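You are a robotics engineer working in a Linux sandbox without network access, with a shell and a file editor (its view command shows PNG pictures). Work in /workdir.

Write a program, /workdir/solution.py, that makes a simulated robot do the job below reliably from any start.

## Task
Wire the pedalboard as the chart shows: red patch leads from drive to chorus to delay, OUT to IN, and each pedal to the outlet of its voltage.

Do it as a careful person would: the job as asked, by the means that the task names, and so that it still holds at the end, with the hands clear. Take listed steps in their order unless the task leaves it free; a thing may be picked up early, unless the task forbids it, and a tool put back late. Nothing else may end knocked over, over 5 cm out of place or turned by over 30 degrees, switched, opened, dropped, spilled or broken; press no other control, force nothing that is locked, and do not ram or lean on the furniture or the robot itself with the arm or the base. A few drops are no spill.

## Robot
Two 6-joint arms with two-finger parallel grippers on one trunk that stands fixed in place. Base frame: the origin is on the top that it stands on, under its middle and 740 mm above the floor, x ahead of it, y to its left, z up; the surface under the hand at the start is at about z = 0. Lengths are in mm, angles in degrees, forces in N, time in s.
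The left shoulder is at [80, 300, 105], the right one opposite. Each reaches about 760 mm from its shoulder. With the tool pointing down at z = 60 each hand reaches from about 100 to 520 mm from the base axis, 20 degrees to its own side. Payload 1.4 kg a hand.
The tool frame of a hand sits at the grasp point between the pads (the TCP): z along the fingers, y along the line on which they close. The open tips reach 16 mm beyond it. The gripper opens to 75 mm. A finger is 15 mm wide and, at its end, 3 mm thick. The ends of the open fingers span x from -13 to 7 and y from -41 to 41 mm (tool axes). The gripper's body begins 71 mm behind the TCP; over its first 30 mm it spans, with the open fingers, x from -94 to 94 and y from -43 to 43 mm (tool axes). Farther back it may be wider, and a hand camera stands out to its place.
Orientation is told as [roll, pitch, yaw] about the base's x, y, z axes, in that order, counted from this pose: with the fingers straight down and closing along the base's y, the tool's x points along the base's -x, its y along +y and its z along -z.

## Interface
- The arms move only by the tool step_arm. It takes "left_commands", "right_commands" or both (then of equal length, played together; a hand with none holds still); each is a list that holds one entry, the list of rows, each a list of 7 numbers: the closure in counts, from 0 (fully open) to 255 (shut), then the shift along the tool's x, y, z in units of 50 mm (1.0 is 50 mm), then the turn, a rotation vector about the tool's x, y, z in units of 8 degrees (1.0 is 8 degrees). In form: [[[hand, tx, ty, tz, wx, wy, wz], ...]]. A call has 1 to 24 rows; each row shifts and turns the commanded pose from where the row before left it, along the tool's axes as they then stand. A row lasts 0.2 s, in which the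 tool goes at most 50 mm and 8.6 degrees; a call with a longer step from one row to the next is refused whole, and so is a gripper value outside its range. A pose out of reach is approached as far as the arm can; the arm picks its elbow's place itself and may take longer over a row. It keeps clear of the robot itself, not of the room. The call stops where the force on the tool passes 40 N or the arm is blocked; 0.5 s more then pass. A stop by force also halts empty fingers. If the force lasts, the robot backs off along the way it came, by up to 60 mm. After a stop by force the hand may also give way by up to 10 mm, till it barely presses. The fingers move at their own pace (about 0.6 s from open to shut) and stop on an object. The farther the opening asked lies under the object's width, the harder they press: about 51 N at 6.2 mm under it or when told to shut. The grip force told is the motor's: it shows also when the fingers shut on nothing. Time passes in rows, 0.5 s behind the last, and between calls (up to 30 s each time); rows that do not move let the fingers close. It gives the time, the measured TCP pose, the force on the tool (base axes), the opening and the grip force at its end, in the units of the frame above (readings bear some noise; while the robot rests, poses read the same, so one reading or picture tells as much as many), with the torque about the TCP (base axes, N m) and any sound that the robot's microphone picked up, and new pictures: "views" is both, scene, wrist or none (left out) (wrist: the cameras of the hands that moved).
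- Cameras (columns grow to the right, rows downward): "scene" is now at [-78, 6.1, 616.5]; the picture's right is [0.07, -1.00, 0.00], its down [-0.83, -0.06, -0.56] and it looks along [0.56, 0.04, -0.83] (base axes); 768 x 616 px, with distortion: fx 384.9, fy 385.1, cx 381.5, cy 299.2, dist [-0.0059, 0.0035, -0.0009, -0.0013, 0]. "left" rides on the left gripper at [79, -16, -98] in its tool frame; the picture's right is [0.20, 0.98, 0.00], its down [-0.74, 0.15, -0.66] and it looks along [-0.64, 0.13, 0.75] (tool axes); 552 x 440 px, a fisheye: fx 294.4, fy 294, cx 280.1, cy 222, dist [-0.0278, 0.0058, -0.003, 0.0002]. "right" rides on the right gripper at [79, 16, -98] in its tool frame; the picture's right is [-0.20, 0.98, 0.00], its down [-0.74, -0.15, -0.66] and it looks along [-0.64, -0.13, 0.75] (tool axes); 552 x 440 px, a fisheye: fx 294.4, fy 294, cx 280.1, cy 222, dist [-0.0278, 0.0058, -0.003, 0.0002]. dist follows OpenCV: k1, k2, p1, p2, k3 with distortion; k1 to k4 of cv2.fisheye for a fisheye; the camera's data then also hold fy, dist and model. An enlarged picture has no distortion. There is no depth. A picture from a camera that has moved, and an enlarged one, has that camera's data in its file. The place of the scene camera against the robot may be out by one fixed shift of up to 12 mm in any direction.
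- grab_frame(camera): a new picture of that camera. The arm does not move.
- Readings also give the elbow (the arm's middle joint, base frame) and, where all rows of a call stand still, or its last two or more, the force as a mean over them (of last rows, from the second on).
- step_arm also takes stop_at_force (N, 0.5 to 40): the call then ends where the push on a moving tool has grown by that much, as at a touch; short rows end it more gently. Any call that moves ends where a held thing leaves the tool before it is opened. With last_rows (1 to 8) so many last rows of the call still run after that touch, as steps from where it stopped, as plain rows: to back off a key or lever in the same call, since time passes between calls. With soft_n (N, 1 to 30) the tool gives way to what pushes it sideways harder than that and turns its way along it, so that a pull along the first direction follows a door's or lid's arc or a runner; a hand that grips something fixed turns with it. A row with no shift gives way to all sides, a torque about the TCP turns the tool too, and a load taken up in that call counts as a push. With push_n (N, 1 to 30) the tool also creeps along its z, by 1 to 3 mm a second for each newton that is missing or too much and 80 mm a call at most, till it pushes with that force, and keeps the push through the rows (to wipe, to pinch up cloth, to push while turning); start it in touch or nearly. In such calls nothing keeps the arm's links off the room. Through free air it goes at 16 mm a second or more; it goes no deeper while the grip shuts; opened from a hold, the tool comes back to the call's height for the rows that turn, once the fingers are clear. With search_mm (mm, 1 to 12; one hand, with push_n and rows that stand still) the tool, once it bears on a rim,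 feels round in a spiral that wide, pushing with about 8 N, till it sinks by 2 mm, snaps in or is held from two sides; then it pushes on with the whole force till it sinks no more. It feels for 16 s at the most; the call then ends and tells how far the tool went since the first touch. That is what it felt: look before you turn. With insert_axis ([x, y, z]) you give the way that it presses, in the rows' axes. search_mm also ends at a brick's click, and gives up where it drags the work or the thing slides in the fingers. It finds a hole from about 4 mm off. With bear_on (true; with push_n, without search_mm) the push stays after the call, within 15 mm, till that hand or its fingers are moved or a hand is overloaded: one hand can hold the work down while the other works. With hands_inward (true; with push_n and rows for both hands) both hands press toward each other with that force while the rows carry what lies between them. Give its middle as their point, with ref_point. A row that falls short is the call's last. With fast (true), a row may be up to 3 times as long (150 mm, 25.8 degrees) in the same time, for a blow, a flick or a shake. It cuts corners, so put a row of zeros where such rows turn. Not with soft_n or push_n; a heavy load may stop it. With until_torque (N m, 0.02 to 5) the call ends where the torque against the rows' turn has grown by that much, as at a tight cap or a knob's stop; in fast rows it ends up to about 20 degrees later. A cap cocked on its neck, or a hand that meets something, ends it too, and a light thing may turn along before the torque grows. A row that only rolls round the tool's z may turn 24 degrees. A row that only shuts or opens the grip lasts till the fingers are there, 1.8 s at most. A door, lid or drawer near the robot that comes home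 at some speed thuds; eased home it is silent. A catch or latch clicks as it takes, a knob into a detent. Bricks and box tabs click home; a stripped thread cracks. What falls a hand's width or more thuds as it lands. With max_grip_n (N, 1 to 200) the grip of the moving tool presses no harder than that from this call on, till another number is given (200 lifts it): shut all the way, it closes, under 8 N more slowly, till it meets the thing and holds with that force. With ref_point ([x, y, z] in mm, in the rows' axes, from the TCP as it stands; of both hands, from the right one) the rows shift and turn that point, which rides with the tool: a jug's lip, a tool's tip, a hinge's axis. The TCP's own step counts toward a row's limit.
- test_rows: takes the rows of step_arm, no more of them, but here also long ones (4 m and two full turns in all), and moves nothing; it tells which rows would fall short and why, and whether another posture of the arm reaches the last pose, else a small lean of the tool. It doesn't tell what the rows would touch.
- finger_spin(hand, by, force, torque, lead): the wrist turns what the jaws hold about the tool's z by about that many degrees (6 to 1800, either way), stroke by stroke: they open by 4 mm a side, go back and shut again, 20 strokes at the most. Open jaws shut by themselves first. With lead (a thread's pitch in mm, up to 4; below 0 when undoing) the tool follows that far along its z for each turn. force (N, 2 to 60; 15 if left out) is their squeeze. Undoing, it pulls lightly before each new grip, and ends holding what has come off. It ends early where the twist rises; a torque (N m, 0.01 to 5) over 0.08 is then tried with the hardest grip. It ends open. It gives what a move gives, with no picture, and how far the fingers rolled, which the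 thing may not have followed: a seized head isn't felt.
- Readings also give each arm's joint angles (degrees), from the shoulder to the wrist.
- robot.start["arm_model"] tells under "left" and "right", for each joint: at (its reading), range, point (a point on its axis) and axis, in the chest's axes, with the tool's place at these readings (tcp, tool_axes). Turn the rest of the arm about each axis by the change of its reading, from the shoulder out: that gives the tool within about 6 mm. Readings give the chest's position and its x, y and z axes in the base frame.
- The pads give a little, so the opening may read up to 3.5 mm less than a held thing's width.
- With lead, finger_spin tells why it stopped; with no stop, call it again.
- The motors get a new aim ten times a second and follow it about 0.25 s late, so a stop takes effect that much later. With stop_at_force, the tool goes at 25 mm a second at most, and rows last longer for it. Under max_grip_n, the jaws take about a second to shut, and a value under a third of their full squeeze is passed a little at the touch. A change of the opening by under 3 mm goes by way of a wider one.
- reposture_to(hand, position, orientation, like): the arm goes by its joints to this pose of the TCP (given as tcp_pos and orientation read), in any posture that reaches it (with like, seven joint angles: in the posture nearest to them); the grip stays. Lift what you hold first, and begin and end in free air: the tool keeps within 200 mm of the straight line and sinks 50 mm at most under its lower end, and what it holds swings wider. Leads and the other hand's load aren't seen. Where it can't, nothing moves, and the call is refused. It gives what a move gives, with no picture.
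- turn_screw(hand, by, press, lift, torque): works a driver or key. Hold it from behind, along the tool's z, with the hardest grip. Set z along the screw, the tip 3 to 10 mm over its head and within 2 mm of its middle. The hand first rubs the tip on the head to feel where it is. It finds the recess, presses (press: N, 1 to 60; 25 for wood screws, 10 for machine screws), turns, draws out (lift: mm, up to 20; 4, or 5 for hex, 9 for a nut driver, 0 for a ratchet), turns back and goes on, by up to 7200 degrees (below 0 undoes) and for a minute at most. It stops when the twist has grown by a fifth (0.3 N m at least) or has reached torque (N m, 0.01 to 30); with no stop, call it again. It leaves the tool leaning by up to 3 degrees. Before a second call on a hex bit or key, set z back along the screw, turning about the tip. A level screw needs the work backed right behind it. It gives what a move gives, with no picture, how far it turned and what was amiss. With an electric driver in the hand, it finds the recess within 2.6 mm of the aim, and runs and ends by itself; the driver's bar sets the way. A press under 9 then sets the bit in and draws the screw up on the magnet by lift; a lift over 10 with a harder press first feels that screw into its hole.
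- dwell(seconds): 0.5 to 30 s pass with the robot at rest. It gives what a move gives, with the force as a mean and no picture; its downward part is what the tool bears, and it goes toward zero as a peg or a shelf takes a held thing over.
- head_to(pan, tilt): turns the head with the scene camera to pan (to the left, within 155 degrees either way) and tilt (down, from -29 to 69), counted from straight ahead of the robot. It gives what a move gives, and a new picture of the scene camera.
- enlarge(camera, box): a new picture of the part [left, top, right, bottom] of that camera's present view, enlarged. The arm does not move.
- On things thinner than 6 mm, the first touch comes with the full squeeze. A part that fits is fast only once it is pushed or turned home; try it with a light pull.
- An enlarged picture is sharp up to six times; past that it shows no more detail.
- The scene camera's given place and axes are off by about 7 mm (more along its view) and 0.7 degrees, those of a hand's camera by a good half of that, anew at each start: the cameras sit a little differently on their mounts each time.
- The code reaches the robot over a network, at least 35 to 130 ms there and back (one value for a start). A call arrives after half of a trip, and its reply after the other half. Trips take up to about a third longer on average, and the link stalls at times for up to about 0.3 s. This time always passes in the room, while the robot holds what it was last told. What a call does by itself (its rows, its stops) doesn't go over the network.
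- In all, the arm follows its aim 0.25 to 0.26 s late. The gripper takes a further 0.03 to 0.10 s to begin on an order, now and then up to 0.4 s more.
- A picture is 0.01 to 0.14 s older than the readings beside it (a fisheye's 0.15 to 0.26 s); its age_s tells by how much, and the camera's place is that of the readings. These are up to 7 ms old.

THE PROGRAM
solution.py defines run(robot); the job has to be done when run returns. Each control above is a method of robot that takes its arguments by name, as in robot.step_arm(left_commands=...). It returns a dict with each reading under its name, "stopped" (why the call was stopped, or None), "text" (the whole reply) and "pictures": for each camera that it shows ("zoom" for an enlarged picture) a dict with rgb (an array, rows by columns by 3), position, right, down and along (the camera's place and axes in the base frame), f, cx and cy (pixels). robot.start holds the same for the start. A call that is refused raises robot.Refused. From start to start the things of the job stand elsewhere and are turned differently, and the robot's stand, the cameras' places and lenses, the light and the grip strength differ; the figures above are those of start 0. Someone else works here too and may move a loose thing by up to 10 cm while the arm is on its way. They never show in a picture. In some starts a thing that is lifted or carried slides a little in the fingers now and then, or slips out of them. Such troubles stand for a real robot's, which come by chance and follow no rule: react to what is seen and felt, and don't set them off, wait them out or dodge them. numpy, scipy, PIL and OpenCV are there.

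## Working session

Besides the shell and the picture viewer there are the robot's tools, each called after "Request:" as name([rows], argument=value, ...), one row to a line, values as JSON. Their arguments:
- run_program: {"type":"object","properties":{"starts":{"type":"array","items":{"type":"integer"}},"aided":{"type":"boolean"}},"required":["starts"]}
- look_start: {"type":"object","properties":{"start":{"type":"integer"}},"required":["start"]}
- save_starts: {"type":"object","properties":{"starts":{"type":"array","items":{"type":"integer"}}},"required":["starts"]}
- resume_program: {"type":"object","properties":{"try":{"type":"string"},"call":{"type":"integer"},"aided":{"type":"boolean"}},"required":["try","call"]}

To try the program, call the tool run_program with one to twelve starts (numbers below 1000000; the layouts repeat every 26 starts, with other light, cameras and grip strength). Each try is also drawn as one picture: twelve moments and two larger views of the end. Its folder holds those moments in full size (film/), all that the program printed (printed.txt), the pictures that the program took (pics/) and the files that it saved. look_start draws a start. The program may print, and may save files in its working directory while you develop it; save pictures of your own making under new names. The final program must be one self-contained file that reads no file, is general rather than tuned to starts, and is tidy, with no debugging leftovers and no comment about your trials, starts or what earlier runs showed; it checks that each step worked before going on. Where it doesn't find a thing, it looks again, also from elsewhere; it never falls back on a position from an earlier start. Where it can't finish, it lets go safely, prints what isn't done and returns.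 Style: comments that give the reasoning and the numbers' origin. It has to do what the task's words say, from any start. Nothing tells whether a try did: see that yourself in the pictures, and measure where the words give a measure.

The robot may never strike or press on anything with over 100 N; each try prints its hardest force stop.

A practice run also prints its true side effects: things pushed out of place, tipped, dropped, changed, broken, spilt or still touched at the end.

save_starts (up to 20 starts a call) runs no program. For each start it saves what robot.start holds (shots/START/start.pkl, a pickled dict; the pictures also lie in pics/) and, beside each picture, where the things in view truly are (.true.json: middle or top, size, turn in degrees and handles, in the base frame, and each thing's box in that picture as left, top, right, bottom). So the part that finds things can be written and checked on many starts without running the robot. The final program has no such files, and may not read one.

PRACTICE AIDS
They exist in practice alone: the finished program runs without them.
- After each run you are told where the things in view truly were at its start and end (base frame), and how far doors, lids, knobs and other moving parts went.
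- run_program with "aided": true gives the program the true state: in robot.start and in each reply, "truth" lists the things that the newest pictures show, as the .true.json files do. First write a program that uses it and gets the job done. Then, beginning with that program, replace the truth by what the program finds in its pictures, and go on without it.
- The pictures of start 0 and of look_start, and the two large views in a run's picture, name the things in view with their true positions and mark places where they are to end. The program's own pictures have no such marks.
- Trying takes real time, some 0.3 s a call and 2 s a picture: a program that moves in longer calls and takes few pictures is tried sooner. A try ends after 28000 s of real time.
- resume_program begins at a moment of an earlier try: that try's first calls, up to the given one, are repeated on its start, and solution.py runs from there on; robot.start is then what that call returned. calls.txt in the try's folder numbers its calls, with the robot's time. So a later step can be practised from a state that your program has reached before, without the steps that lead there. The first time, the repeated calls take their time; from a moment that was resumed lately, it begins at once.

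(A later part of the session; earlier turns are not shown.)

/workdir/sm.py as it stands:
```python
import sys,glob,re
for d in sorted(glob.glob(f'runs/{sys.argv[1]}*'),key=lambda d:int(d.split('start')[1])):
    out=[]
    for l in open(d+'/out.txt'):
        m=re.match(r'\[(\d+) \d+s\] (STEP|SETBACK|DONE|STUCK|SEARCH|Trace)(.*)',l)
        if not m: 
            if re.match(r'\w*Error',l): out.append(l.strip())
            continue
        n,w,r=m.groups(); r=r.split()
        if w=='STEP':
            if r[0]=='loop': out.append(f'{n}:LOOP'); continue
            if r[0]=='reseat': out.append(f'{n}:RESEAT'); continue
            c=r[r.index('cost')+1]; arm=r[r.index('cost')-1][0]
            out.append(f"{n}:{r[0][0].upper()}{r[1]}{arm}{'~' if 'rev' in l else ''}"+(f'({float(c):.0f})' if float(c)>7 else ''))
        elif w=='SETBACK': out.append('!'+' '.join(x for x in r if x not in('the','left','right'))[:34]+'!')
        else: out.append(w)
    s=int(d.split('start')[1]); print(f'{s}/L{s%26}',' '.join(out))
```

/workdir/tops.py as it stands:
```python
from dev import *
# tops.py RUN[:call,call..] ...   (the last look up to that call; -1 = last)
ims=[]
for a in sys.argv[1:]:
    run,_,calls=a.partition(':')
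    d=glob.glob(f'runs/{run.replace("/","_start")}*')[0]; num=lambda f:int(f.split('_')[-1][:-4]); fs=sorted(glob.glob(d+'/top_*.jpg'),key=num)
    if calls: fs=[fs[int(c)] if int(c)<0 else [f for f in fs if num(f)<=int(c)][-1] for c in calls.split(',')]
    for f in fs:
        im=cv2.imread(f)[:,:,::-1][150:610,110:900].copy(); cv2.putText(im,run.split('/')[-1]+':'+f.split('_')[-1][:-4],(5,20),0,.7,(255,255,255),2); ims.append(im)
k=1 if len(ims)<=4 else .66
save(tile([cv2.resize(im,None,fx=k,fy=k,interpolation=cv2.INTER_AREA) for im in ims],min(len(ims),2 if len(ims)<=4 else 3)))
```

```bash
cd /workdir && cat src/50_table.py
```

```text
# ---------------------------------------------------------------------------------------------
# The table from above: where plugs lie, and which cable joins which
# ---------------------------------------------------------------------------------------------
TABLE = grid([-30, -60, 4.0], Y, X, 500, 310, 1.0)        # all that the arms reach, at a cable's top
LINK = 5.0                                        # mm between the points of a traced cable
UNTRACED = 14.0                                   # the cost of no trace at all; clear ones cost 2 to 6
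CERTAIN = 14.0                                    # log odds that nothing is taken to be surer than


def turn_between(a, b):
    return np.abs((a - b + 180) % 360 - 180)


def apart(points, others):
    """Each point's distance to the nearest of the others."""
    return np.linalg.norm(points[:, None] - others, axis=-1).min(1)


def ramp(value, none, full):
    return np.clip((value - none) / (full - none), 0, 1)


def disc(size):
    return cv2.getStructuringElement(cv2.MORPH_ELLIPSE, (size, size))


def cells(points):
    """Row and column of points in a map of TABLE."""
    at = np.rint(np.asarray(points)[..., :2] - TABLE[0, 0, :2]).astype(int)
    return at[..., 0].clip(0, TABLE.shape[0] - 1), at[..., 1].clip(0, TABLE.shape[1] - 1)


def paint(image, points, width, value):
    cv2.polylines(image, [np.stack(cells(points)[::-1], -1)], False, value, int(width))


def way_of(yaw):
    a = np.radians(yaw)
    return np.stack([np.cos(a), np.sin(a)], -1)


class Lying:
    """A plug on the table, or a stack of them: the middle of its body, its heading, and how well it matched."""

    def __init__(self, kind, middle, yaw, score=1.0):
        self.kind, self.middle, self.yaw, self.score = kind, np.array(middle, float)[..., :2], yaw, score

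    def at(self, s):
        """The point of its axis that lies s mm behind the tip."""
        return self.middle + (self.kind.pin + self.kind.body / 2 - np.asarray(s))[..., None] * way_of(self.yaw)

    @property
    def pose(self):
        return plug_pose(self.at(0) @ [X, Y] + self.kind.radius * Z, self.yaw)


# What a plug looks like from above. Each test names a map, a range behind the tip, some distances
# from the axis (mm), whether the map is high (1) or low (0) there, and how much of the match is
# lost where the worse and the better side fail it. A power plug is known by its outline if it lies
# alone, or by its bright pin, which shows unless it points away from the camera.
BLACK_BODY = [("solid", (12, 34), (0, 2, 3.8), 1, 1, 0), ("solid", (12, 16), (3.5,), 1, 0.5, 0),
              ("solid", (30, 34), (3.5,), 1, 0.4, 0), ("black", (38, 54), (0,), 1, 0.6, 0),
              ("hidden", (12, 34), (0,), 0, 1, 0)]
LOOKS = {
    BARREL: [BLACK_BODY + [("solid", (-8, 2), (0, 3), 0, 0.7, 0), ("solid", (-2, 4), (5.5,), 0, 0.3, 0.3),
                           ("solid", (12, 34), (9,), 0, 0.3, 0.4), ("solid", (41, 51), (6,), 0, 0.3, 0.3)],
             BLACK_BODY + [("metal", (3, 7), (0,), 1, 0.7, 0), ("solid", (1, 7), (0,), 0, 0.6, 0),
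                           ("metal", (1, 7), (7,), 0, 0.1, 0.6), ("solid", (12, 34), (8,), 0, 0.04, 0.2),
                           ("solid", (39, 49), (5.5,), 0, 0.04, 0.1), ("solid", (1, 7), (5,), 0, 0.04, 0.1)]],
    PATCH: [[("red", (66, 84), (0, 1.5), 1, 0.6, 0), ("red", (66, 72), (2.7,), 1, 0.4, 0),
             ("red", (66, 80), (6.5,), 0, 0.15, 0.3), ("red", (4, 60), (0, 3), 0, 1, 0), ("solid", (34, 60), (0, 3), 0, 0.6, 0),
             ("hidden", (20, 60), (0,), 0, 0.6, 0), ("edge", (32, 62), (7,), 1, 0.3, 0.4),
             ("edge", (2, 28), (3.1,), 1, 0.3, 0.4)]]}


class Overhead:
    """Maps of the table's plane, put together from pictures; the earlier ones are the sharper."""

    def __init__(self, views):
        rgb = np.zeros(TABLE.shape, np.float32)
        for view in views[::-1]:
            part = view.sample(TABLE)
            rgb = np.where(np.isnan(part), rgb, part)
        self.rgb = rgb = rgb + 3
        # The bare table is what has the prevailing hue. All else is judged against its local colour.
        tint = np.log(cv2.blur(rgb, (3, 3)) / np.median(rgb[rgb[..., 0] > 3][::7], 0))
        bare = ((np.ptp(tint, axis=-1) < 0.3) & (np.abs(tint[..., 0]) < 0.6)).astype(np.float32)
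        table = ((cv2.blur(rgb * bare[..., None], (61, 61)) + 0.01 * rgb[bare > 0][::7].mean(0))
                 / (cv2.blur(bare, (61, 61))[..., None] + 0.01))
        ratio, hue = rgb / table, np.array([2, 0, -1], np.float32)
        warmth = (rgb @ hue) / (table @ hue)      # about 0.15 on black, grey highlights included, and 0.6 in shadows
        self.maps = {"black": ramp(warmth, 0.62, 0.42),
                     "solid": cv2.morphologyEx(ramp(warmth, 0.5, 0.32), cv2.MORPH_CLOSE, disc(3)),
                     "metal": cv2.dilate(ramp(ratio[..., 2], 0.6, 0.95) * ramp(ratio[..., 2] / ratio[..., 0], 1.05, 1.3), disc(3)),
                     "red": ramp(ratio[..., 0] / ratio[..., 1], 1.45, 1.95) * (ratio[..., 0] > 0.25),
                     "hidden": cv2.dilate(cv2.erode(1 - bare, disc(39)), disc(55)) * (1 - bare)}    # board, robot, unseen
        self.eye = views[0].pose.p
        corners = self.shows_at(np.array(list(itertools.product(*np.transpose(BOARD)))))
        self.board = cv2.fillConvexPoly(0 * bare, cv2.convexHull(np.stack(cells(corners)[::-1], -1)), 1) > 0
        self.maps["hidden"][self.board] = 1
        shade = cv2.GaussianBlur(np.log(rgb.mean(-1)), (0, 0), 0.6)
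        self.slope = np.dstack(np.gradient(shade))
        self.claimed = np.zeros_like(bare)        # cables that are accounted for

    def shows_at(self, points):
        """Where points above the table show in the maps."""
        return self.eye + (points - self.eye) * (self.eye[2] - TABLE[0, 0, 2]) / (self.eye[2] - points[..., 2:])

    def match(self, kind, middles, yaws):
        """How well plugs with these middles and headings agree with the maps, from 0 to 1."""
        ahead, aside = way_of(yaws)[:, None], way_of(yaws + 90)[:, None]

        def passes(name, span, offsets, high, worse, better):
            s, t = (a.reshape(-1, 1) for a in np.meshgrid(np.arange(span[0], span[1] + 1, 2.0), offsets))
            axis = middles[:, None] + (kind.pin + kind.body / 2 - s) * ahead
            at = cells([axis + t * aside, axis - t * aside])
            if name == "edge":
                value = np.abs((self.slope[at] * aside).sum(-1))
                value = np.minimum((value / (value + 0.04)).mean(-1) / 0.75, 1)
            else:
                value = self.maps[name][at].mean(-1)
            return 1 - np.array([better, worse]) @ np.sort(np.abs(high - value), 0)
        return np.max([np.prod([passes(*test) for test in look], 0) for look in LOOKS[kind]], 0)

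    def plugs(self, kind, least=0.5):
        """All that looks like a plug of this kind."""
        free = self.maps["hidden"] == 0
        if kind is BARREL:                        # its body is thicker than a cable
            seeds = (cv2.erode(self.maps["solid"], disc(7)) > 0.5) & free
        else:                                     # its boot is red, 22 mm behind the body's middle
            seeds = (cv2.erode(self.maps["red"], disc(3)) > 0.5) & free
        seeds = TABLE[::2, ::2, :2][seeds[::2, ::2]]
        if not len(seeds):
            return []
        yaws = np.tile(np.arange(-180, 180, 8.0), len(seeds))
        middles = np.repeat(seeds, 45, 0) + (kind is PATCH) * 22 * way_of(yaws)
        scores = np.concatenate([self.match(kind, middles[k:k + 20000], yaws[k:k + 20000])
                                 for k in range(0, len(yaws), 20000)])
        rng, found = np.random.default_rng(0), []
        while scores.max() > least - 0.25 and len(found) < 14:
            best = np.r_[middles[scores.argmax()], yaws[scores.argmax()]]
            scores[np.linalg.norm(middles - best[:2], axis=1) < 9] = 0
            for spread in (1.0, 0.6, 0.4):
                tries = best + spread * rng.normal(0, [2, 2, 4], (300, 3))
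                fit = self.match(kind, tries[:, :2], tries[:, 2])
                best = tries[np.argsort(-fit)[:12]].mean(0)
            lean = (self.shows_at(np.r_[best[:2], kind.radius]) - best)[:2]       # its axis is above a cable's top
            found.append(Lying(kind, best[:2] - lean, best[2], fit.max()))
        return [plug for plug in found if plug.score > least]

    def traces(self, kind, start, ends):
        """Follow the cable from one plug's boot by a beam search. For each of the other plugs: the
        cost of the best smooth line of a cable's length that ends there, and that line. Last comes
        the best line with no set end, as far as the cable shows."""
        cable = np.minimum(cv2.GaussianBlur(self.maps["red" if kind is PATCH else "black"], (0, 0), 1.0) / 0.85, 1)
        missing = np.where(self.maps["hidden"] > 0, 0.45 - 0.2 * cable, np.maximum(1 - cable, 0.25 * self.claimed))
        bends = np.array([-24, -17, -11, -6, -2.5, 0, 2.5, 6, 11, 17, 24])
        offsets = np.repeat(np.arange(-2, 3.0), 5)[:, None] * way_of(start.yaw + 90)
        at, yaw = start.at(kind.length) + offsets, start.yaw + 180 + np.tile(np.arange(-10, 11.0, 5), 5)
        bend, cost, history = np.zeros(25), np.zeros(25), [(at, np.zeros(25, int))]

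        def line_to(index, steps):
            line = []
            for points, parents in history[steps::-1]:
                line.append(points[index])
                index = parents[index]
            return np.array(line[::-1])

        results = [(np.inf, None)] * len(ends)
        for n in range(1, int(1.15 * kind.cable / LINK)):
            parent, change = np.repeat(np.arange(len(at)), len(bends)), np.tile(bends, len(at))
            yaw = yaw[parent] + change
            stride = LINK * way_of(yaw)
            at = at[parent] + stride
            cost = (cost[parent] + (missing[cells(at)] + missing[cells(at - stride / 2)]) / 2
                    + (change / 40) ** 2 + ((change - bend[parent]) / 40) ** 2)
            order = np.argsort(cost)
            state = np.rint(np.c_[at / 2, yaw % 360 / 8][order]) @ [1e6, 1e3, 1]
            keep = order[np.sort(np.unique(state, return_index=True)[1])[:700]]
            at, yaw, bend, cost = at[keep], yaw[keep], change[keep], cost[keep]
            history.append((at, parent[keep]))
            short = abs(n * LINK / kind.cable - 1)
            for k, end in enumerate(ends if short < 0.2 else []):
                total = (cost + (np.linalg.norm(at - end.at(kind.length), axis=1) / 4) ** 2
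                         + (turn_between(yaw, end.yaw) / 25) ** 2 + (short / 0.06) ** 2)
                if total.min() < results[k][0]:
                    results[k] = total.min(), line_to(total.argmin(), n)
        line = line_to(0, int(0.95 * kind.cable / LINK))
        shown = np.cumsum(0.2 - missing[cells(line)])
        return results + [(np.inf, line[:shown.argmax() + 1])]


class End:
    """One plug of a lead: in a socket, or else where it was last seen lying."""

    def __init__(self, kind):
        self.kind, self.mate, self.socket, self.seen, self.cable = kind, None, None, None, None
        self.places = []                          # where it lay, or should have got to
        self.stirred = self.laid = False          # since then, has its lead been touched? Was it laid there by hand?
        self.sureness = 0.0                       # log odds that its mate is the right one
        self.traced = UNTRACED                    # the cost of the trace to its mate
        self.caught = False                       # does the board hold its cable?
        self.home = False                         # is it known to sit all the way in its socket?
        self.tried = []                           # the moves made with it so far

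    def unplug(self):
        self.places, self.stirred = [Lying(self.kind, SOCKETS[self.socket] - 70 * X, 0.0)], True
        self.socket, self.home, self.cable = None, False, None


def distinct(plugs):
    """The best first; of two that share a body or a boot, only the better."""
    kept = []
    for plug in sorted(plugs, key=lambda p: -p.score):
        own = plug.at(np.linspace(plug.kind.pin + 6, plug.kind.length, 9))
        if all(np.sort(apart(own, p.at(np.arange(0, p.kind.length + 20, 2.0))))[2] > 5.5 for p in kept):
            kept.append(plug)
    return kept


def pairings(ends):
    """All ways to pair these off."""
    if not ends:
        return [frozenset()]
    return [rest | {frozenset((ends[0], mate))} for mate in ends[1:]
            for rest in pairings([end for end in ends[1:] if end is not mate])]


def unlike(end, plug):
    """How much speaks against a plug in sight being this end. Costs are in units of log odds, here
    from how far plugs stray: left alone mostly under 4 mm, laid by hand 10 to 30, else up to 100."""
    cost = 25 * max(0.88 - plug.score, 0)
    if end.places:
        moved = min(np.linalg.norm(plug.middle - p.middle) + turn_between(plug.yaw, p.yaw) / 4 for p in end.places)
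        cost += min(moved / 4, 1.5 if end.stirred else 5) + moved / (12 if end.laid else 60)
    return cost


def against_cable(found, traced):
    """What speaks against two plugs being mates, from the costs of the traces between them; the
    last row is for a plug out of sight. A trace says little, since it can change cables where they
    cross, and get lost in a curl. At a pinch, the two plugs of a lead lie close."""
    joined = np.pad(np.minimum(np.minimum(traced, traced.T), UNTRACED), (0, 1), constant_values=UNTRACED)
    for (i, a), (j, b) in itertools.permutations(enumerate(found), 2):
        joined[i, j] += min(np.linalg.norm(a.middle - b.middle) / 30, 3.5)
    return 0.45 * joined


def share_out(free, anchors, found, joined, beliefs, finished):
    """Which of the found plugs is which free end (-1: not in sight), and which ends are mates.
    All ways are tried. joined: what speaks against a cable between two plugs, the anchors last.
    beliefs: what spoke against each pairing so far; it is brought up to date. Thus plugs that
    can't be told apart in a heap leave their pairing open, till a cable shows clearly."""
    ends = free + anchors
    ways = np.array([way + tuple(range(len(found), len(found) + len(anchors)))
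                     for way in itertools.product(range(-1, len(found)), repeat=len(free))
                     if len(set(way) - {-1}) == len(way) - way.count(-1)])
    column = dict(zip(ends, ways.T))
    own = sum(np.array([unlike(end, plug) for plug in found] + [10.0])[column[end]] for end in free)
    known = {pairing: min([cost for old, cost in beliefs.items() if pairing <= old], default=CERTAIN * bool(beliefs))
             for pairing in pairings(ends) if not any(pair <= set(anchors) for pair in pairing)}
    costs = {pairing: own + cost + sum(joined[column[a], column[b]] for a, b in pairing) for pairing, cost in known.items()}
    likeliest = min(costs, key=lambda pairing: costs[pairing].min())
    best, least = ways[costs[likeliest].argmin()], costs[likeliest].min()
    beliefs.clear()
    for row in np.flatnonzero((np.sort(ways) == np.sort(best)).all(1)):       # the same plugs under other names
        name = {ends[i]: ends[j] for i, j in zip(np.argsort(ways[row], kind="stable"), np.argsort(best, kind="stable"))}
        for pairing, cost in costs.items():
            renamed = frozenset(frozenset(map(name.get, pair)) for pair in pairing) | finished
            beliefs[renamed] = min(beliefs.get(renamed, CERTAIN), cost[row] - least)
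    for pair in likeliest:
        for end, mate in itertools.permutations(pair):
            end.mate = mate
            end.sureness = min([cost for pairing, cost in beliefs.items() if pair not in pairing], default=CERTAIN)
    return dict(zip(ends, best))


def identify(overhead, ends, plugged, beliefs, closer=()):
    """Tell which of the plugs in sight is which end, by where the ends were before, and which are
    mates, by their cables. `plugged` maps the ends that are in sockets to how they show from above.
    closer: maps from the hand cameras, which may show more plugs."""
    kind, free = ends[0].kind, [end for end in ends if end not in plugged]
    found = [p for p in distinct([p for maps in (overhead, *closer) for p in maps.plugs(kind)])
             if all(np.linalg.norm(p.middle - q.middle) > 14 or turn_between(p.yaw, q.yaw) > 20
                    for q in plugged.values())][:len(free) + 2]
    finished = [pair for pair in itertools.combinations(plugged, 2) if pair[0].mate is pair[1]]
    for end, mate in finished:                    # their cables lead to no loose plug
        cost, line = overhead.traces(kind, plugged[end], [plugged[mate]])[0]
        if cost < 20:
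            paint(overhead.claimed, line, 4, 1)
    anchors = [end.mate for end in free if end.mate in plugged]
    starts = found + [plugged[end] for end in anchors]
    traces = [overhead.traces(kind, start, starts) for start in starts]
    joined = np.array([[t[0] for t in row[:-1]] for row in traces]).reshape(len(starts), len(starts))
    index = share_out(free, anchors, found, against_cable(found, joined), beliefs, frozenset(map(frozenset, finished)))
    for end, i in index.items():
        j = index[end.mate]
        end.seen, end.cable = starts[i] if i >= 0 else None, None
        if i >= 0:
            end.places, end.stirred, end.laid = [end.seen], False, False
            options = [(UNTRACED, traces[i][-1][1], 1)] + [(*traces[i][j], 1), (*traces[j][i], -1)] * int(j >= 0)
            end.traced, line, way = min(options, key=lambda option: option[0])
            end.cable = line[::way]
```

```bash
cd /workdir && cat src/10_view.py src/20_board.py; cat rec.py; cat mk.sh
```

```text
import itertools

import cv2
import numpy as np
from scipy.optimize import least_squares
from scipy.spatial.transform import Rotation

X, Y, Z = np.eye(3)


def unit(v):
    return v / (np.linalg.norm(v, axis=-1, keepdims=True) + 1e-12)


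def turn(rotvec_deg):
    return Rotation.from_rotvec(np.array(rotvec_deg, float), degrees=True).as_matrix()


def about(axis, degrees):
    return turn(np.multiply.outer(degrees, axis))


def turn_of(R):
    return Rotation.from_matrix(R).as_rotvec(degrees=True)


class Pose:
    """A rigid placement, or a stack of them: R holds the axes as columns, p the origin."""

    def __init__(self, R=np.eye(3), p=np.zeros(3)):
        self.R, self.p = np.array(R, float), np.array(p, float)

    def __matmul__(self, other):
        return Pose(self.R @ other.R, (self.R @ other.p[..., None])[..., 0] + self.p)

    def __call__(self, points):
        return np.asarray(points, float) @ self.R.T + self.p

    def inv(self):
        return Pose(self.R.T, -self.R.T @ self.p)

    def nudged(self, d):
        """Shifted by d[:3] mm and turned about its own origin by d[3:] degrees (outer axes)."""
        return Pose(turn(d[3:]) @ self.R, self.p + d[:3])

    def shifted(self, d):
        return Pose(self.R, self.p + d)

    def minus(self, other):
        return np.r_[self.p - other.p, turn_of(self.R @ other.R.T)]


class View:
    """A picture with its lens, and the camera's pose: as told by the robot, and as believed."""

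    def __init__(self, pic):
        self.rgb = np.asarray(pic["rgb"], np.float32)
        self.f, self.fy = pic["f"], pic.get("fy", pic["f"])
        self.cx, self.cy = pic["cx"], pic["cy"]
        self.dist, self.fisheye = pic.get("dist"), pic.get("model") == "fisheye"
        axes = np.array([pic["right"], pic["down"], pic["along"]]).T
        self.told = Pose(Rotation.from_matrix(axes).as_matrix(), pic["position"])
        self.pose = self.told

    def lens(self, c):
        """Pixels of points given in the camera's axes."""
        x, y, z, d = c[..., 0], c[..., 1], c[..., 2], self.dist
        if self.fisheye:
            r = np.hypot(x, y) + 1e-9
            t = np.arctan2(r, z)
            t2 = t * t
            k = t * (1 + t2 * (d[0] + t2 * (d[1] + t2 * (d[2] + t2 * d[3])))) / r
            x, y = x * k, y * k
        else:
            z = np.maximum(z, 1e-3)
            x, y = x / z, y / z
            if d is not None:
                r2 = x * x + y * y
                k = 1 + r2 * (d[0] + r2 * (d[1] + r2 * d[4]))
                x, y = (x * k + 2 * d[2] * x * y + d[3] * (r2 + 2 * x * x),
                        y * k + 2 * d[3] * x * y + d[2] * (r2 + 2 * y * y))
        return np.stack([self.f * x + self.cx, self.fy * y + self.cy], -1)

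    def pixels(self, points, pose=None):
        return self.lens((pose or self.pose).inv()(points))

    def inside(self, px, margin=0):
        h, w = self.rgb.shape[:2]
        u, v = px[..., 0], px[..., 1]
        ok = (u >= margin) & (u <= w - 1 - margin) & (v >= margin) & (v <= h - 1 - margin)
        if self.fisheye:                          # the corners beyond the image circle are black
            ok &= np.hypot(u - self.cx, v - self.cy) < 0.97 * self.f - margin
        return ok

    def sample(self, points, image=None):
        """The picture's values at a 2-D grid of points; NaN where it doesn't reach."""
        px = self.pixels(points).astype(np.float32)
        out = cv2.remap(self.rgb if image is None else image, px[..., 0], px[..., 1], cv2.INTER_LINEAR)
        out[~self.inside(px)] = np.nan
        return out


def enlarged(robot, camera, view, centre, size):
    """A new, enlarged picture of the pixels around `centre` in a camera's view, with that view's pose."""
    full = np.array(view.rgb.shape[1::-1])
    size = np.minimum(size, full)
    corner = np.clip(centre - size / 2, 0, full - size)
    zoom = View(robot.enlarge(camera=camera, box=[int(v) for v in (*corner, *(corner + size))])["pictures"]["zoom"])
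    zoom.pose = view.pose
    return zoom


def grid(centre, a, b, half_a, half_b, step):
    """Points of a flat patch: columns run along a, rows along b."""
    u = np.arange(-round(half_a / step), round(half_a / step) + 1) * step
    v = np.arange(-round(half_b / step), round(half_b / step) + 1) * step
    return np.asarray(centre, float) + u[None, :, None] * a + v[:, None, None] * b


def peak(score):
    """Highest value of a 2-D map, and its place (column, row) from the middle, between pixels."""
    r, c = np.unravel_index(np.argmax(score), score.shape)
    h, w = score.shape
    if not (0 < r < h - 1 and 0 < c < w - 1):
        return -1.0, np.zeros(2)

    def vertex(a, b, c_):
        return 0.5 * (a - c_) / min(a - 2 * b + c_, -1e-9)
    return score[r, c], np.array([c - (w - 1) / 2 + vertex(*score[r, c - 1:c + 2]),
                                  r - (h - 1) / 2 + vertex(*score[r - 1:r + 2, c])])


# ---------------------------------------------------------------------------------------------
# The pedalboard. All work is planned in its frame: the origin is on the table under the middle
# of the boxes' front plane, x runs into the sockets, y to the left, z up. The sizes are the
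# product's, measured in enlarged pictures against its overall length of 502 mm.
# ---------------------------------------------------------------------------------------------
DECK = 25.0                                       # top of the board under the boxes
BOARD = (-13, -253, 0), (140, 253, DECK + 3)      # its corners, with the cheeks at its ends
SOCKET_Z = 39.0
#         name      middle y  half width  depth  top   socket pitch
BOXES = {"drive": (187.0, 47.0, 114.0, 63.0, 30.0),
         "chorus": (69.0, 47.0, 114.0, 63.0, 30.0),
         "delay": (-49.0, 47.0, 114.0, 63.0, 30.0),
         "supply": (-177.0, 56.0, 80.0, 63.0, 36.0)}
PEDALS = ("drive", "chorus", "delay")
IN, POWER, OUT = 0, 1, 2                          # a pedal's sockets from left to right
SOCKETS = {(name, k): np.array([0.0, y + (1 - k) * pitch, SOCKET_Z])
           for name, (y, _, _, _, pitch) in BOXES.items() for k in range(3)}
MOUTH = np.array([0.0, 0.2, 0.45])                # a socket's axis, against where its dark disc shows
STEP = 0.25                                       # mm per pixel of a rectified patch


def colour_maps(rgb):
    """How yellow, blue and green each pixel is (0 to 1), whatever the light's cast."""
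    r, g, b = np.moveaxis(rgb + 4, -1, 0)
    top = rgb.max(-1)
    yellow = np.clip((0.34 - b / r) / 0.1, 0, 1) * (g > 0.5 * r) * (g < 1.1 * r) * (top > 50)
    blue = np.clip((b / r - 1.35) / 0.3, 0, 1) * (b > g) * (top > 50)
    green = np.clip((g / np.maximum(r, b) - 1.15) / 0.15, 0, 1) * (top > 40)
    return np.stack([yellow, blue, green]).astype(np.float32)


def colour_model():
    """Points on the pedals and just around them, the colour map (index) to read at each, and a
    weight: above zero where that colour should show, below zero where it should not."""
    model = []
    for kind, name in enumerate(PEDALS):
        y, half, depth, top, _ = BOXES[name]
        for dy in np.linspace(2 - half, half - 2, 9):
            for x, z, w in ((0, DECK + 2, 1), (0, DECK + 7, 1), (0, DECK - 2, -1), (0, DECK - 7, -1),
                            (0, top - 17, 1), (22, top, 0.5), (depth - 5, top, 0.5), (depth + 5, top, -0.5)):
                model.append((x, y + dy, z, kind, w))
        for side in (-1, 1):
            for z in (DECK + 2, DECK + 5, DECK + 8):
                model += [(0, y + side * (half + dy), z, kind, -np.sign(dy)) for dy in (-6, -2, 2, 6)]
    model = np.array(model)
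    return model[:, :3], model[:, 3].astype(int), model[:, 4] / model[:, 4].clip(0).sum()


def find_board(view):
    """The board's frame in the frame of the view's pose, to about 10 mm: the place on the table
    where a yellow, a blue and a green box stand side by side. None if there is none. The search
    ends with the arms' reach, short of where the chart shows the same three colours."""
    step, best = 4.0, (0.5, None)
    for yaw in range(-30, 31, 6):
        axes = turn(yaw * Z)
        plane = grid([420, 0, BOXES["drive"][3]], axes[:, 1], axes[:, 0], 640, 200, step)
        maps = colour_maps(np.nan_to_num(view.sample(plane)))
        fits = []
        for name, colour in zip(PEDALS, maps):    # a box of that colour, with less of it all round
            y, half, depth = np.array(BOXES[name][:3]) / step
            inner = cv2.blur(colour, (int(2 * half), int(depth)))
            outer = cv2.blur(colour, (int(2 * half) + 10, int(depth) + 10))
            fits.append(np.roll(2 * inner - outer, (-round(depth / 2 - 4), -round(y)), (0, 1)).clip(0))
        score = np.prod(fits, 0) ** (1 / 3)
        at = np.unravel_index(score.argmax(), score.shape)
        if score[at] > best[0]:
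            best = score[at], Pose(axes, plane[at] * [1, 1, 0])
    return best[1]


def coarse_register(view, sigma):
    """Move the camera's pose till the coloured boxes fall on their colours (a cross-entropy
    search). Returns the share of the model's points that then agree."""
    maps = np.stack([cv2.GaussianBlur(m, (0, 0), 1.2) for m in colour_maps(view.rgb)])
    points, kinds, weight = colour_model()
    rng, sigma = np.random.default_rng(0), np.array(sigma, float)
    mean, cov = np.zeros(6), np.diag(sigma ** 2)
    for _ in range(18):
        d = rng.multivariate_normal(mean, cov, 500)
        px = view.lens((points - (view.pose.p + d[:, None, :3])) @ (turn(d[:, 3:]) @ view.pose.R))
        ok = view.inside(px)
        u, v = np.moveaxis(np.rint(px * ok[..., None]).astype(int), -1, 0)
        agree = (maps[kinds, v, u] * ok) @ weight
        best = d[np.argsort(0.004 * ((d / sigma) ** 2).sum(1) - agree)[:50]]
        mean, cov = best.mean(0), 1.3 * np.cov(best.T) + np.diag((0.02 * sigma) ** 2)
    view.pose = view.pose.nudged(mean)
    return agree.max()


def hole_template():
    """A socket as it looks from the front: a dark disc of about 6.5 mm in a bright face."""
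    r = np.linalg.norm(grid(np.zeros(3), Y, Z, 6.5, 6.5, STEP), axis=-1)
    return cv2.GaussianBlur((r > 3.2).astype(np.float32), (0, 0), 0.4 / STEP)


class Mark:
    """A flat patch of the board with a known look, which a camera can find again."""

    def __init__(self, centre, a, b, look, socket=None):
        self.centre, self.a, self.b, self.look, self.socket = np.array(centre, float), a, b, look, socket

    def find(self, view, reach, image):
        """Where the patch shows in the picture (pixel), looking up to reach mm around."""
        h, w = self.look.shape
        patch = view.sample(grid(self.centre, self.a, self.b, (w // 2) * STEP + reach,
                                 (h // 2) * STEP + reach, STEP), image)
        if np.isnan(patch).mean() > 0.25:
            return None
        patch[np.isnan(patch)] = np.nanmedian(patch)
        value, shift = peak(cv2.matchTemplate(patch, self.look, cv2.TM_CCOEFF_NORMED))
        if value < 0.8:
            return None
        return view.pixels(self.centre + STEP * (shift[0] * self.a + shift[1] * self.b))


HOLES = [Mark(p - 0.5 * X, Y, Z, hole_template(), key) for key, p in SOCKETS.items()]   # rims stand proud


def tones(view):
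    """One grey picture for holes and one for print. Holes are dark in the strongest colour
    channel; the print is white or black, which stands out best in red on every box."""
    return np.ascontiguousarray(view.rgb.max(-1)), np.ascontiguousarray(view.rgb[..., 0])


def register(views, marks, sigma, reaches=(6, 2.5)):
    """Refine the common pose of pictures from one camera place by the marks that they show.
    The believed pose counts as a weak measurement. Returns the marks found, and their pixels."""
    start, found = views[0].pose, []
    images = [tones(v) for v in views]
    d = np.zeros(6)
    for reach in reaches:
        found = [(v, m, px) for v, (holes, ink) in zip(views, images) for m in marks
                 for px in [m.find(v, reach, holes if m.socket else ink)] if px is not None]
        if len(found) < 3:
            break

        def misses(d_):                           # in mm at the mark's distance
            pose = start.nudged(d_)
            return np.array([(v.pixels(m.centre, pose) - px) * np.linalg.norm(m.centre - pose.p) / v.f
                             for v, m, px in found])
        for scale in (5, 1.5):                    # marks are good to about 0.2 mm
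            d = least_squares(lambda d_: np.r_[misses(d_).ravel() / 0.2, d_ / sigma], d,
                              loss="cauchy", f_scale=scale).x
        found = [f for f, miss in zip(found, misses(d)) if np.linalg.norm(miss) < 0.9]
        for v in views:
            v.pose = start.nudged(d)
    return found


def print_marks(views):
    """The printed labels as the scene camera shows them now, to be found by the hand cameras.
    They stay in sight when the sockets are filled."""
    spots = []
    for (name, _), p in SOCKETS.items():
        spots.append(((0, p[1], SOCKET_Z + 17.5), Y, Z, 13, 5.5))
        spots.append(((11.0, p[1], BOXES[name][3]), Y, X, 13, 7))
    marks = []
    for centre, a, b, half_a, half_b in spots:
        for view in views:
            look = view.sample(grid(centre, a, b, half_a, half_b, STEP), tones(view)[1])
            if not np.isnan(look).any():
                marks.append(Mark(centre, a, b, cv2.GaussianBlur(look, (0, 0), 0.55 / STEP)))
                break
    return marks


import pickle, glob as _glob, os as _os
def _loadlog(run):
    d=_glob.glob(f'/workdir/runs/{run}*')[0]
    log=pickle.load(open(d+'/log.pkl','rb'))
    fs={}
    for f in sorted(_glob.glob(d+'/pics/*.png'),key=lambda f:int(_os.path.basename(f).split('_')[0])):
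        fs.setdefault(f[:-4].split('_')[-1],[]).append(f)
    for n,k,r in log[::-1]:
        for c,p in r.get('pictures',{}).items():
            if 'file' not in p: p['file']=fs[c].pop()
    return log
class Rec:
    def __init__(s,robot,resume=None):
        s.robot=robot; s.Refused=robot.Refused; s.old=[]
        if resume:
            s.old=_loadlog(resume[0])[:resume[1]+1]; s.start=s.fat(s.old.pop(0)[2])
        else: s.start=robot.start
        s.log=[('start',{},s.slim(s.start))]
    def fat(s,r):
        return dict(r,pictures={c:dict(p,rgb=cv2.imread(p['file'])[:,:,::-1].copy()) for c,p in r['pictures'].items()})
    def slim(s,r):
        return {k:({c:{a:b for a,b in p.items() if a!='rgb'} for c,p in v.items()} if k=='pictures' else v) for k,v in r.items()}
    def __getattr__(s,n):
        def f(**k):
            if s.old:
                n0,k,r=s.old.pop(0); assert n0==n,(n0,n,len(s.log)); r=s.fat(r)
            else: r=getattr(s.robot,n)(**k)
            s.log.append((n,k,s.slim(r))); return r
        return f
    def save(s): pickle.dump(s.log,open('log.pkl','wb'))
def _top(o,plugs=(),lines=()):
    im=np.ascontiguousarray(o.rgb.copy())
    P=lambda p:tuple(int(v) for v in cells(p)[::-1])
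    for k,l in enumerate(lines):
        if l is not None:
            for p in l[::2]: cv2.circle(im,P(p),1,[(0,255,255),(255,0,255),(255,255,0),(255,255,255),(80,160,255)][k//2%5],-1)
    for p in plugs:
        if p: cv2.line(im,P(p.at(0.)),P(p.at(p.kind.length)),(0,255,0),1); cv2.circle(im,P(p.at(0.)),2,(0,255,0),-1)
    im=np.ascontiguousarray(im[::-1,::-1])
    for k,p in enumerate(plugs):
        if p:
            c=P(p.at(-8.)); cv2.putText(im,'%d'%k,(im.shape[1]-c[0],im.shape[0]-c[1]),0,.45,(255,255,255),1)
    return im.clip(0,255).astype(np.uint8)
_run=run
def run(robot):
    global print, note
    import builtins, traceback, time
    np.set_printoptions(precision=1,suppress=True,linewidth=200)
    robot=Rec(robot,globals().get('RESUME'))
    out=open('out.txt','w'); notes=[]
    plain=lambda v:(v.R,v.p) if isinstance(v,Pose) else v
    def print(*a):
        t=[r['t'] for _,_,r in robot.log if 't' in r][-1]
        builtins.print(f'[{len(robot.log)-1} {t:.0f}s]',*a,file=out,flush=True)
    def note(what_,bench=None,**k):
        n=len(robot.log)-1
        if bench:
            cv2.imwrite(f'top_{n:03d}.jpg',_top(bench.overhead,[e.seen for e in bench.ends],[None if e.socket else e.cable for e in bench.ends])[...,::-1])
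            k=dict(caught=[e.caught for e in bench.ends],traced=[e.traced for e in bench.ends],mates=[bench.ends.index(e.mate) for e in bench.ends],sure=[e.sureness for e in bench.ends],scene=bench.scene.pose,base=bench.left.base,sockets=[e.socket for e in bench.ends],errors=[a.errors for a in bench.arms],
                ends=[(e.seen and (e.seen.middle,e.seen.yaw,e.seen.score),e.cable,[t if isinstance(t,str) else (t[0],t[1].side) for t in e.tried],e.home) for e in bench.ends])
            print('look base',bench.left.base.p[:2],round(heading(bench.left.base.R[:,0]),1),[None if e.socket else e.seen and round(float(e.seen.score),2) for e in bench.ends],'mates',' '.join(f'{k}-{bench.ends.index(e.mate)}:{e.sureness:.0f}' for k,e in enumerate(bench.ends) if k<bench.ends.index(e.mate)))
        notes.append((what_,n,{a:plain(b) for a,b in k.items()}))
    try: _run(robot)
    except Exception: print(traceback.format_exc())
    finally: robot.save(); pickle.dump(notes,open('notes.pkl','wb'))
if 'INJECT' in globals():
    _nts=pickle.load(open(_glob.glob(f'/workdir/runs/{INJECT[0]}*')[0]+'/notes.pkl','rb'))
    _looks=[(i,k) for w,i,k in _nts if w=='look']
    RESUME=(INJECT[0],_looks[2][0]); _advance=advance; _state=[]
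    def advance(bench):
        if len(bench.robot.log)>_looks[1][0]+3 and not _state:
            _state.append(1); bench.look(); bench.robot.old=[]
            k=[k for i,k in _looks if i==INJECT[1]][0]
            for e,s,(seen,cable,tried,home) in zip(bench.ends,k['sockets'],k['ends']):
                e.socket=s; e.seen=seen and Lying(e.kind,*seen); e.places=[e.seen]*bool(seen); e.home=home; e.cable=None
            for e,h,m in zip(bench.ends,k['caught'],k['mates']): e.caught=h; e.mate=bench.ends[m]
            for kd in (PATCH,BARREL): bench.beliefs[kd].clear(); bench.beliefs[kd][frozenset(frozenset((e,e.mate)) for e in bench.ends if e.kind is kd)]=0
            r=bench.robot.dwell(seconds=0.5)
            for arm in bench.arms: arm.take(r); arm.reset_command()
        return _advance(bench)
cd /workdir; cat src/*.py e.py rec.py > solution.py; python -m pyflakes solution.py 2>/dev/null | grep -v "note\|redefinition"; python -c "compile(open('solution.py').read(),'s','exec')"
```

```bash
cd /workdir && python sm.py 030; grep -n "look base\|STEP\|SETBACK\|SEARCH\|STUCK" runs/030_start160/out.txt | cut -c1-220
```

```text
144/L14 45:H8r 96:H6r 145:P3l 176:T2l !arm was stopped (stopped in row 5 ! 192:T2l(11) SEARCH 218:P2l 257:P1l(12) 290:P0l 320:C7r 340:P7l 372:P9r 428:H4r 477:P5r DONE
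146/L16 45:H6r 95:P8r 124:C9l~ 145:P9r 178:P0l 210:P1r 244:P2l(19) 277:P3l 309:H4r 358:T5r(10) !arm was held back! !came out ('supply', 1)! 375:T5r(14) !arm was held back! 394:P5l 428:P7r 458:P8r(9) 492:RESEAT DONE
147/L17 45:H8r 96:H7r 147:P3l(10) 182:P2r 214:P1l(12) 246:P0l 278:T6l 294:P6l 325:P9r 366:H4r !hand holds 0.0 mm instead of 10.8! 386:H5r 435:P4r 469:LOOP DONE
148/L18 45:H4r 102:T8r 122:T8r(9) 143:T9r(12) 162:P3l(7) 194:P2l 230:P1l !arm was stopped on its way down! 245:C1r~ 267:P1l 298:T0l(11) 313:T0l(13) 328:T0l(9) 345:P0l 378:H8r 427:P9l(10) !power plug doesn't enter its socke! 491:P9l 519:R4r 563:R4r SEARCH 622:T5r 639:P5l 672:H6r 720:P7r DONE
150/L20 47:H6r 102:T9r(8) 121:T8r(10) !hand doesn't feel one power cable! 139:T8r(12) 158:T8r(12) !arm was stopped (stopped in row 4 ! 178:H9r 227:P1l 260:P0r 291:P3l(19) 327:P2l 358:P8l 402:P7r 456:H4r 504:P5r DONE
152/L22 45:H6r 93:P8r(8) 124:C9l~ 145:P9r 176:P1l(9) 210:P0l 245:P3l(15) 279:P2l 312:H4r 362:T5r 379:P5l 409:C7r 430:P7l DONE
160/L4 45:H6r 93:T8r(15) !came out ('supply', 0)! 108:T8r(17) !hand doesn't feel one power cable! 122:T8r(20) 137:C8l~(28) 157:P8r(9) 196:P3l 235:P2r 270:P1l(19) 306:P0l 342:H5r 391:C4r 410:T4r 425:C4r(7) 444:T4r(8) 459:C4r(8) 478:T4r(10) 493:C4r(11) 513:P4l 546:H7r 595:P6r SEARCH STUCK
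163/L7 45:H6r 99:H8r 149:P2l 181:C3l~ 203:P3l 234:T1l(10) 251:P1l(8) 283:P0l 318:P9l 348:C7r 369:T7l 387:P7l 417:T4r(11) 434:H4r 482:P5r DONE
164/L8 44:H6r 96:H9r 149:C1r~ !arm was stopped on its way down! 167:P3l 198:P2l 232:C1r~(13) 253:P1l !arm was stopped (stopped in row 16! 280:T1l !arm was stopped (stopped in row 2 ! 301:P0l !arm was stopped (out of reach)! 327:T1l(12) 344:P1l(10) 380:P0l 416:T8l !arm was held back! 434:C8r~(10) 456:C8l 477:P8l 511:C7r 532:P7l 562:C5r~(12) 583:H5l(10) 630:R5r Trace TypeError: 'NoneType' object is not subscriptable
165/L9 42:H6r(9) 96:H5r 149:P2l 184:P3r 231:P1l(9) 263:P0l 294:C4l(16) 315:P4l 345:P7r 384:H8r 430:R8r 475:R8r SEARCH 528:T9r(8) !came out ('supply', 1)! 547:H8r(9) SEARCH 621:T9l(9) SEARCH 646:T9r(10) SEARCH 671:T9r(10) 688:P9r DONE
1:[6 5s] look base [-408.7   13.1] 0.7 [1.0, 0.99, 0.99, 0.99, 1.0, 1.0, 0.97, 0.95, 1.0, 0.95] mates 0-1:13 2-3:13 4-5:7 6-7:5 8-9:5
9:[23 27s] look base [-408.8   13. ] 0.7 [1.0, 0.99, 0.98, 0.98, 1.0, 1.0, 0.97, 0.95, 1.0, 0.95] mates 0-1:14 2-3:14 4-5:14 6-7:11 8-9:11
17:[40 46s] look base [-408.8   13. ] 0.7 [1.0, 0.99, 0.99, 0.99, 1.0, 1.0, 0.97, 0.95, 1.0, 0.95] mates 0-1:14 2-3:14 4-5:14 6-7:14 8-9:14
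18:[45 46s] STEP hoist 6 [-92.9  75.3] 86 right cost 1.4 ('supply', 0) ([-10.0, -445.0], 20) ('pitch', 20, '')
50:[92 122s] look base [-408.8   13. ] 0.7 [1.0, 0.98, 0.97, 0.98, 0.77, 1.0, None, 0.76, 0.95, 0.79] mates 0-1:14 2-3:14 4-5:4 6-7:4 8-9:14
51:[93 122s] STEP tow 8 [-39.6  -5.9] 123 right cost 15.1 None ([-103.0, -146.0], 118) ([-113.0, -188.0], [-190.0, -323.0])
58:[107 141s] SETBACK came out ('supply', 0)
59:[107 141s] look base [-408.8   13. ] 0.7 [1.0, 0.97, 1.0, 0.98, 0.8, 1.0, 0.87, 0.61, 0.95, 0.79] mates 0-1:14 2-3:14 4-5:13 6-7:11 8-9:11
60:[108 141s] STEP tow 8 [-39.3  -6.2] 122 right cost 17.4 None ([-67.0, -114.0], 108) ([-70.0, -268.0], [-162.0, -360.0])
66:[114 153s] SETBACK the right hand doesn't feel one power cable
67:[121 158s] look base [-408.8   13. ] 0.7 [1.0, 0.99, 0.99, 0.99, 0.8, 1.0, 0.87, 0.62, 0.96, 0.8] mates 0-1:14 2-3:14 4-5:14 6-7:14 8-9:14
68:[122 158s] STEP tow 8 [-39.3  -6.1] 122 right cost 19.7 None ([-70.0, -115.0], 109) ([-83.0, -284.0], [-175.0, -376.0])
75:[136 178s] look base [-408.8   13. ] 0.7 [1.0, 0.99, 0.98, 1.0, 0.9, 1.0, 0.99, 0.71, 0.95, 0.79] mates 0-1:14 2-3:14 4-5:14 6-7:12 8-9:12
76:[137 178s] STEP carry 8 [-39.3  -6.4] 122 left cost 28.3 None ([-70.0, -95.0], 100) ('pitch', -20, 'rev')
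84:[155 204s] look base [-408.8   13. ] 0.7 [1.0, 0.97, 0.99, 0.98, 0.9, 1.0, 0.99, 0.71, 1.0, 0.97] mates 0-1:14 2-3:14 4-5:14 6-7:14 8-9:14
85:[157 204s] STEP plug 8 [-77.1 -69.2] 131 right cost 9.1 ('supply', 1) None ('pitch', 20, '')
110:[193 251s] look base [-408.8   13. ] 0.7 [1.0, 0.99, 0.99, 0.98, 0.9, 1.0, 0.99, 0.72, None, 0.98] mates 0-1:14 2-3:14 4-5:14 6-7:14 8-9:14
111:[196 251s] STEP plug 3 [-217.6  110.8] -75 left cost 3.8 ('delay', 0) None ('pitch', 20, '')
137:[232 300s] look base [-408.8   13. ] 0.7 [1.0, 0.99, 0.98, None, 0.9, 1.0, 0.99, 0.71, None, 0.67] mates 0-1:14 2-3:14 4-5:14 6-7:14 8-9:14
138:[235 300s] STEP plug 2 [-186.5  119. ] 100 right cost 0.0 ('chorus', 2) None ('pitch', 20, '')
160:[267 343s] look base [-408.9   13. ] 0.7 [1.0, 1.0, None, None, 0.9, 1.0, 0.99, 0.69, None, 0.66] mates 0-1:14 2-3:14 4-5:14 6-7:14 8-9:14
161:[270 343s] STEP plug 1 [-79.3 213. ] -90 left cost 19.1 ('chorus', 0) None ('pitch', 20, '')
184:[303 388s] look base [-408.9   13. ] 0.7 [0.95, None, None, None, 0.9, 1.0, 0.99, 0.71, None, 0.66] mates 0-1:14 2-3:14 4-5:14 6-7:14 8-9:14
185:[306 388s] STEP plug 0 [-109.7  225.6] 61 left cost 0.0 ('drive', 2) None ('pitch', 20, '')
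207:[337 428s] look base [-408.9   13. ] 0.7 [None, None, None, None, 0.9, 1.0, 1.0, 0.71, None, 0.66] mates 0-1:14 2-3:14 4-5:14 6-7:14 8-9:14
208:[342 428s] STEP hoist 5 [  64.5 -344.2] -13 right cost 1.7 ('supply', 2) ([-100.0, -115.0], -40) ('pitch', 20, '')
242:[390 502s] look base [-408.9   13. ] 0.7 [None, None, None, None, 1.0, None, 1.0, 0.99, None, 0.65] mates 0-1:14 2-3:14 4-5:14 6-7:14 8-9:14
243:[391 502s] STEP carry 4 [ -64.7 -149.2] 18 right cost 4.2 None ([-100.0, -80.0], -20) ('pitch', 20, '')
251:[409 525s] look base [-408.9   13. ] 0.7 [None, None, None, None, 1.0, None, 1.0, 1.0, None, 0.65] mates 0-1:14 2-3:14 4-5:14 6-7:14 8-9:14
252:[410 525s] STEP tow 4 [-93.5 -73.3] 42 right cost 5.3 None ([-126.0, -83.0], -2) ([-132.0, -110.0], [-179.0, -82.0])
259:[424 546s] look base [-408.9   13. ] 0.7 [None, None, None, None, 0.99, None, 1.0, 0.99, None, 0.66] mates 0-1:14 2-3:14 4-5:12 6-7:14 8-9:12
260:[425 546s] STEP carry 4 [-123.7  -72.5] 57 right cost 7.1 None ([-130.0, -95.0], -40) ('pitch', 20, '')
268:[443 574s] look base [-408.9   13. ] 0.7 [None, None, None, None, 1.0, None, 1.0, 1.0, None, 0.64] mates 0-1:14 2-3:14 4-5:14 6-7:14 8-9:14
269:[444 574s] STEP tow 4 [-117.5  -86.6] 41 right cost 7.9 None ([-132.0, -93.0], 8) ([-149.0, -116.0], [-175.0, -101.0])
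276:[458 594s] look base [-408.9   13. ] 0.7 [None, None, None, None, 0.99, None, 1.0, 0.99, None, 0.66] mates 0-1:14 2-3:14 4-5:12 6-7:14 8-9:12
277:[459 594s] STEP carry 4 [-128.9  -83. ] 45 right cost 8.5 None ([-130.0, -95.0], -40) ('pitch', 20, '')
285:[477 619s] look base [-408.9   13. ] 0.7 [None, None, None, None, 1.0, None, 1.0, 0.99, None, 0.66] mates 0-1:14 2-3:14 4-5:14 6-7:14 8-9:14
286:[478 619s] STEP tow 4 [-121.2  -88.1] 37 right cost 9.5 None ([-137.0, -95.0], 5) ([-153.0, -116.0], [-179.0, -101.0])
293:[492 639s] look base [-408.9   13. ] 0.7 [None, None, None, None, 1.0, None, 1.0, 0.99, None, 0.65] mates 0-1:14 2-3:14 4-5:13 6-7:14 8-9:13
294:[493 639s] STEP carry 4 [-136.9  -81.4] 44 right cost 10.6 None ([-130.0, -95.0], -40) ('pitch', 20, '')
302:[511 666s] look base [-408.9   13. ] 0.7 [None, None, None, None, 1.0, None, 1.0, 0.99, None, 0.66] mates 0-1:14 2-3:14 4-5:14 6-7:14 8-9:14
303:[513 666s] STEP plug 4 [-118.   -90.3] 34 left cost 1.4 ('drive', 1) None ('pitch', 20, '')
322:[541 699s] look base [-408.9   13. ] 0.7 [None, None, None, None, None, None, 1.0, 0.99, None, 0.6] mates 0-1:14 2-3:14 4-5:14 6-7:14 8-9:14
323:[546 699s] STEP hoist 7 [  32.8 -405.3] 26 right cost 2.8 ('supply', 0) ([35.0, -445.0], 20) ('pitch', 20, '')
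355:[592 771s] look base [-408.9   13. ] 0.7 [None, None, None, None, None, None, 1.0, None, None, 0.61] mates 0-1:14 2-3:14 4-5:14 6-7:14 8-9:14
356:[595 771s] STEP plug 6 [  89.8 -407.7] -26 right cost 0.0 ('chorus', 1) None ('pitch', 20, '')
375:[623 806s] look base [-408.9   12.9] 0.7 [None, None, None, None, None, None, None, None, None, 0.6] mates 0-1:14 2-3:14 4-5:14 6-7:14 8-9:14
376:[623 806s] SEARCH []
377:[627 806s] STUCK
```

```bash
cd /workdir && python tops.py 030/160:40,92,107,155,193,623 && ls runs/030_start160 | head -40
```

```text
calls.txt
film
film.png
log.pkl
notes.pkl
out.txt
pics
printed.txt
solution.py
top_006.jpg
top_023.jpg
top_040.jpg
top_092.jpg
top_107.jpg
top_121.jpg
top_136.jpg
top_155.jpg
top_193.jpg
top_232.jpg
top_267.jpg
top_303.jpg
top_337.jpg
top_390.jpg
top_409.jpg
top_424.jpg
top_443.jpg
top_458.jpg
top_477.jpg
top_492.jpg
top_511.jpg
top_541.jpg
top_592.jpg
top_623.jpg
```

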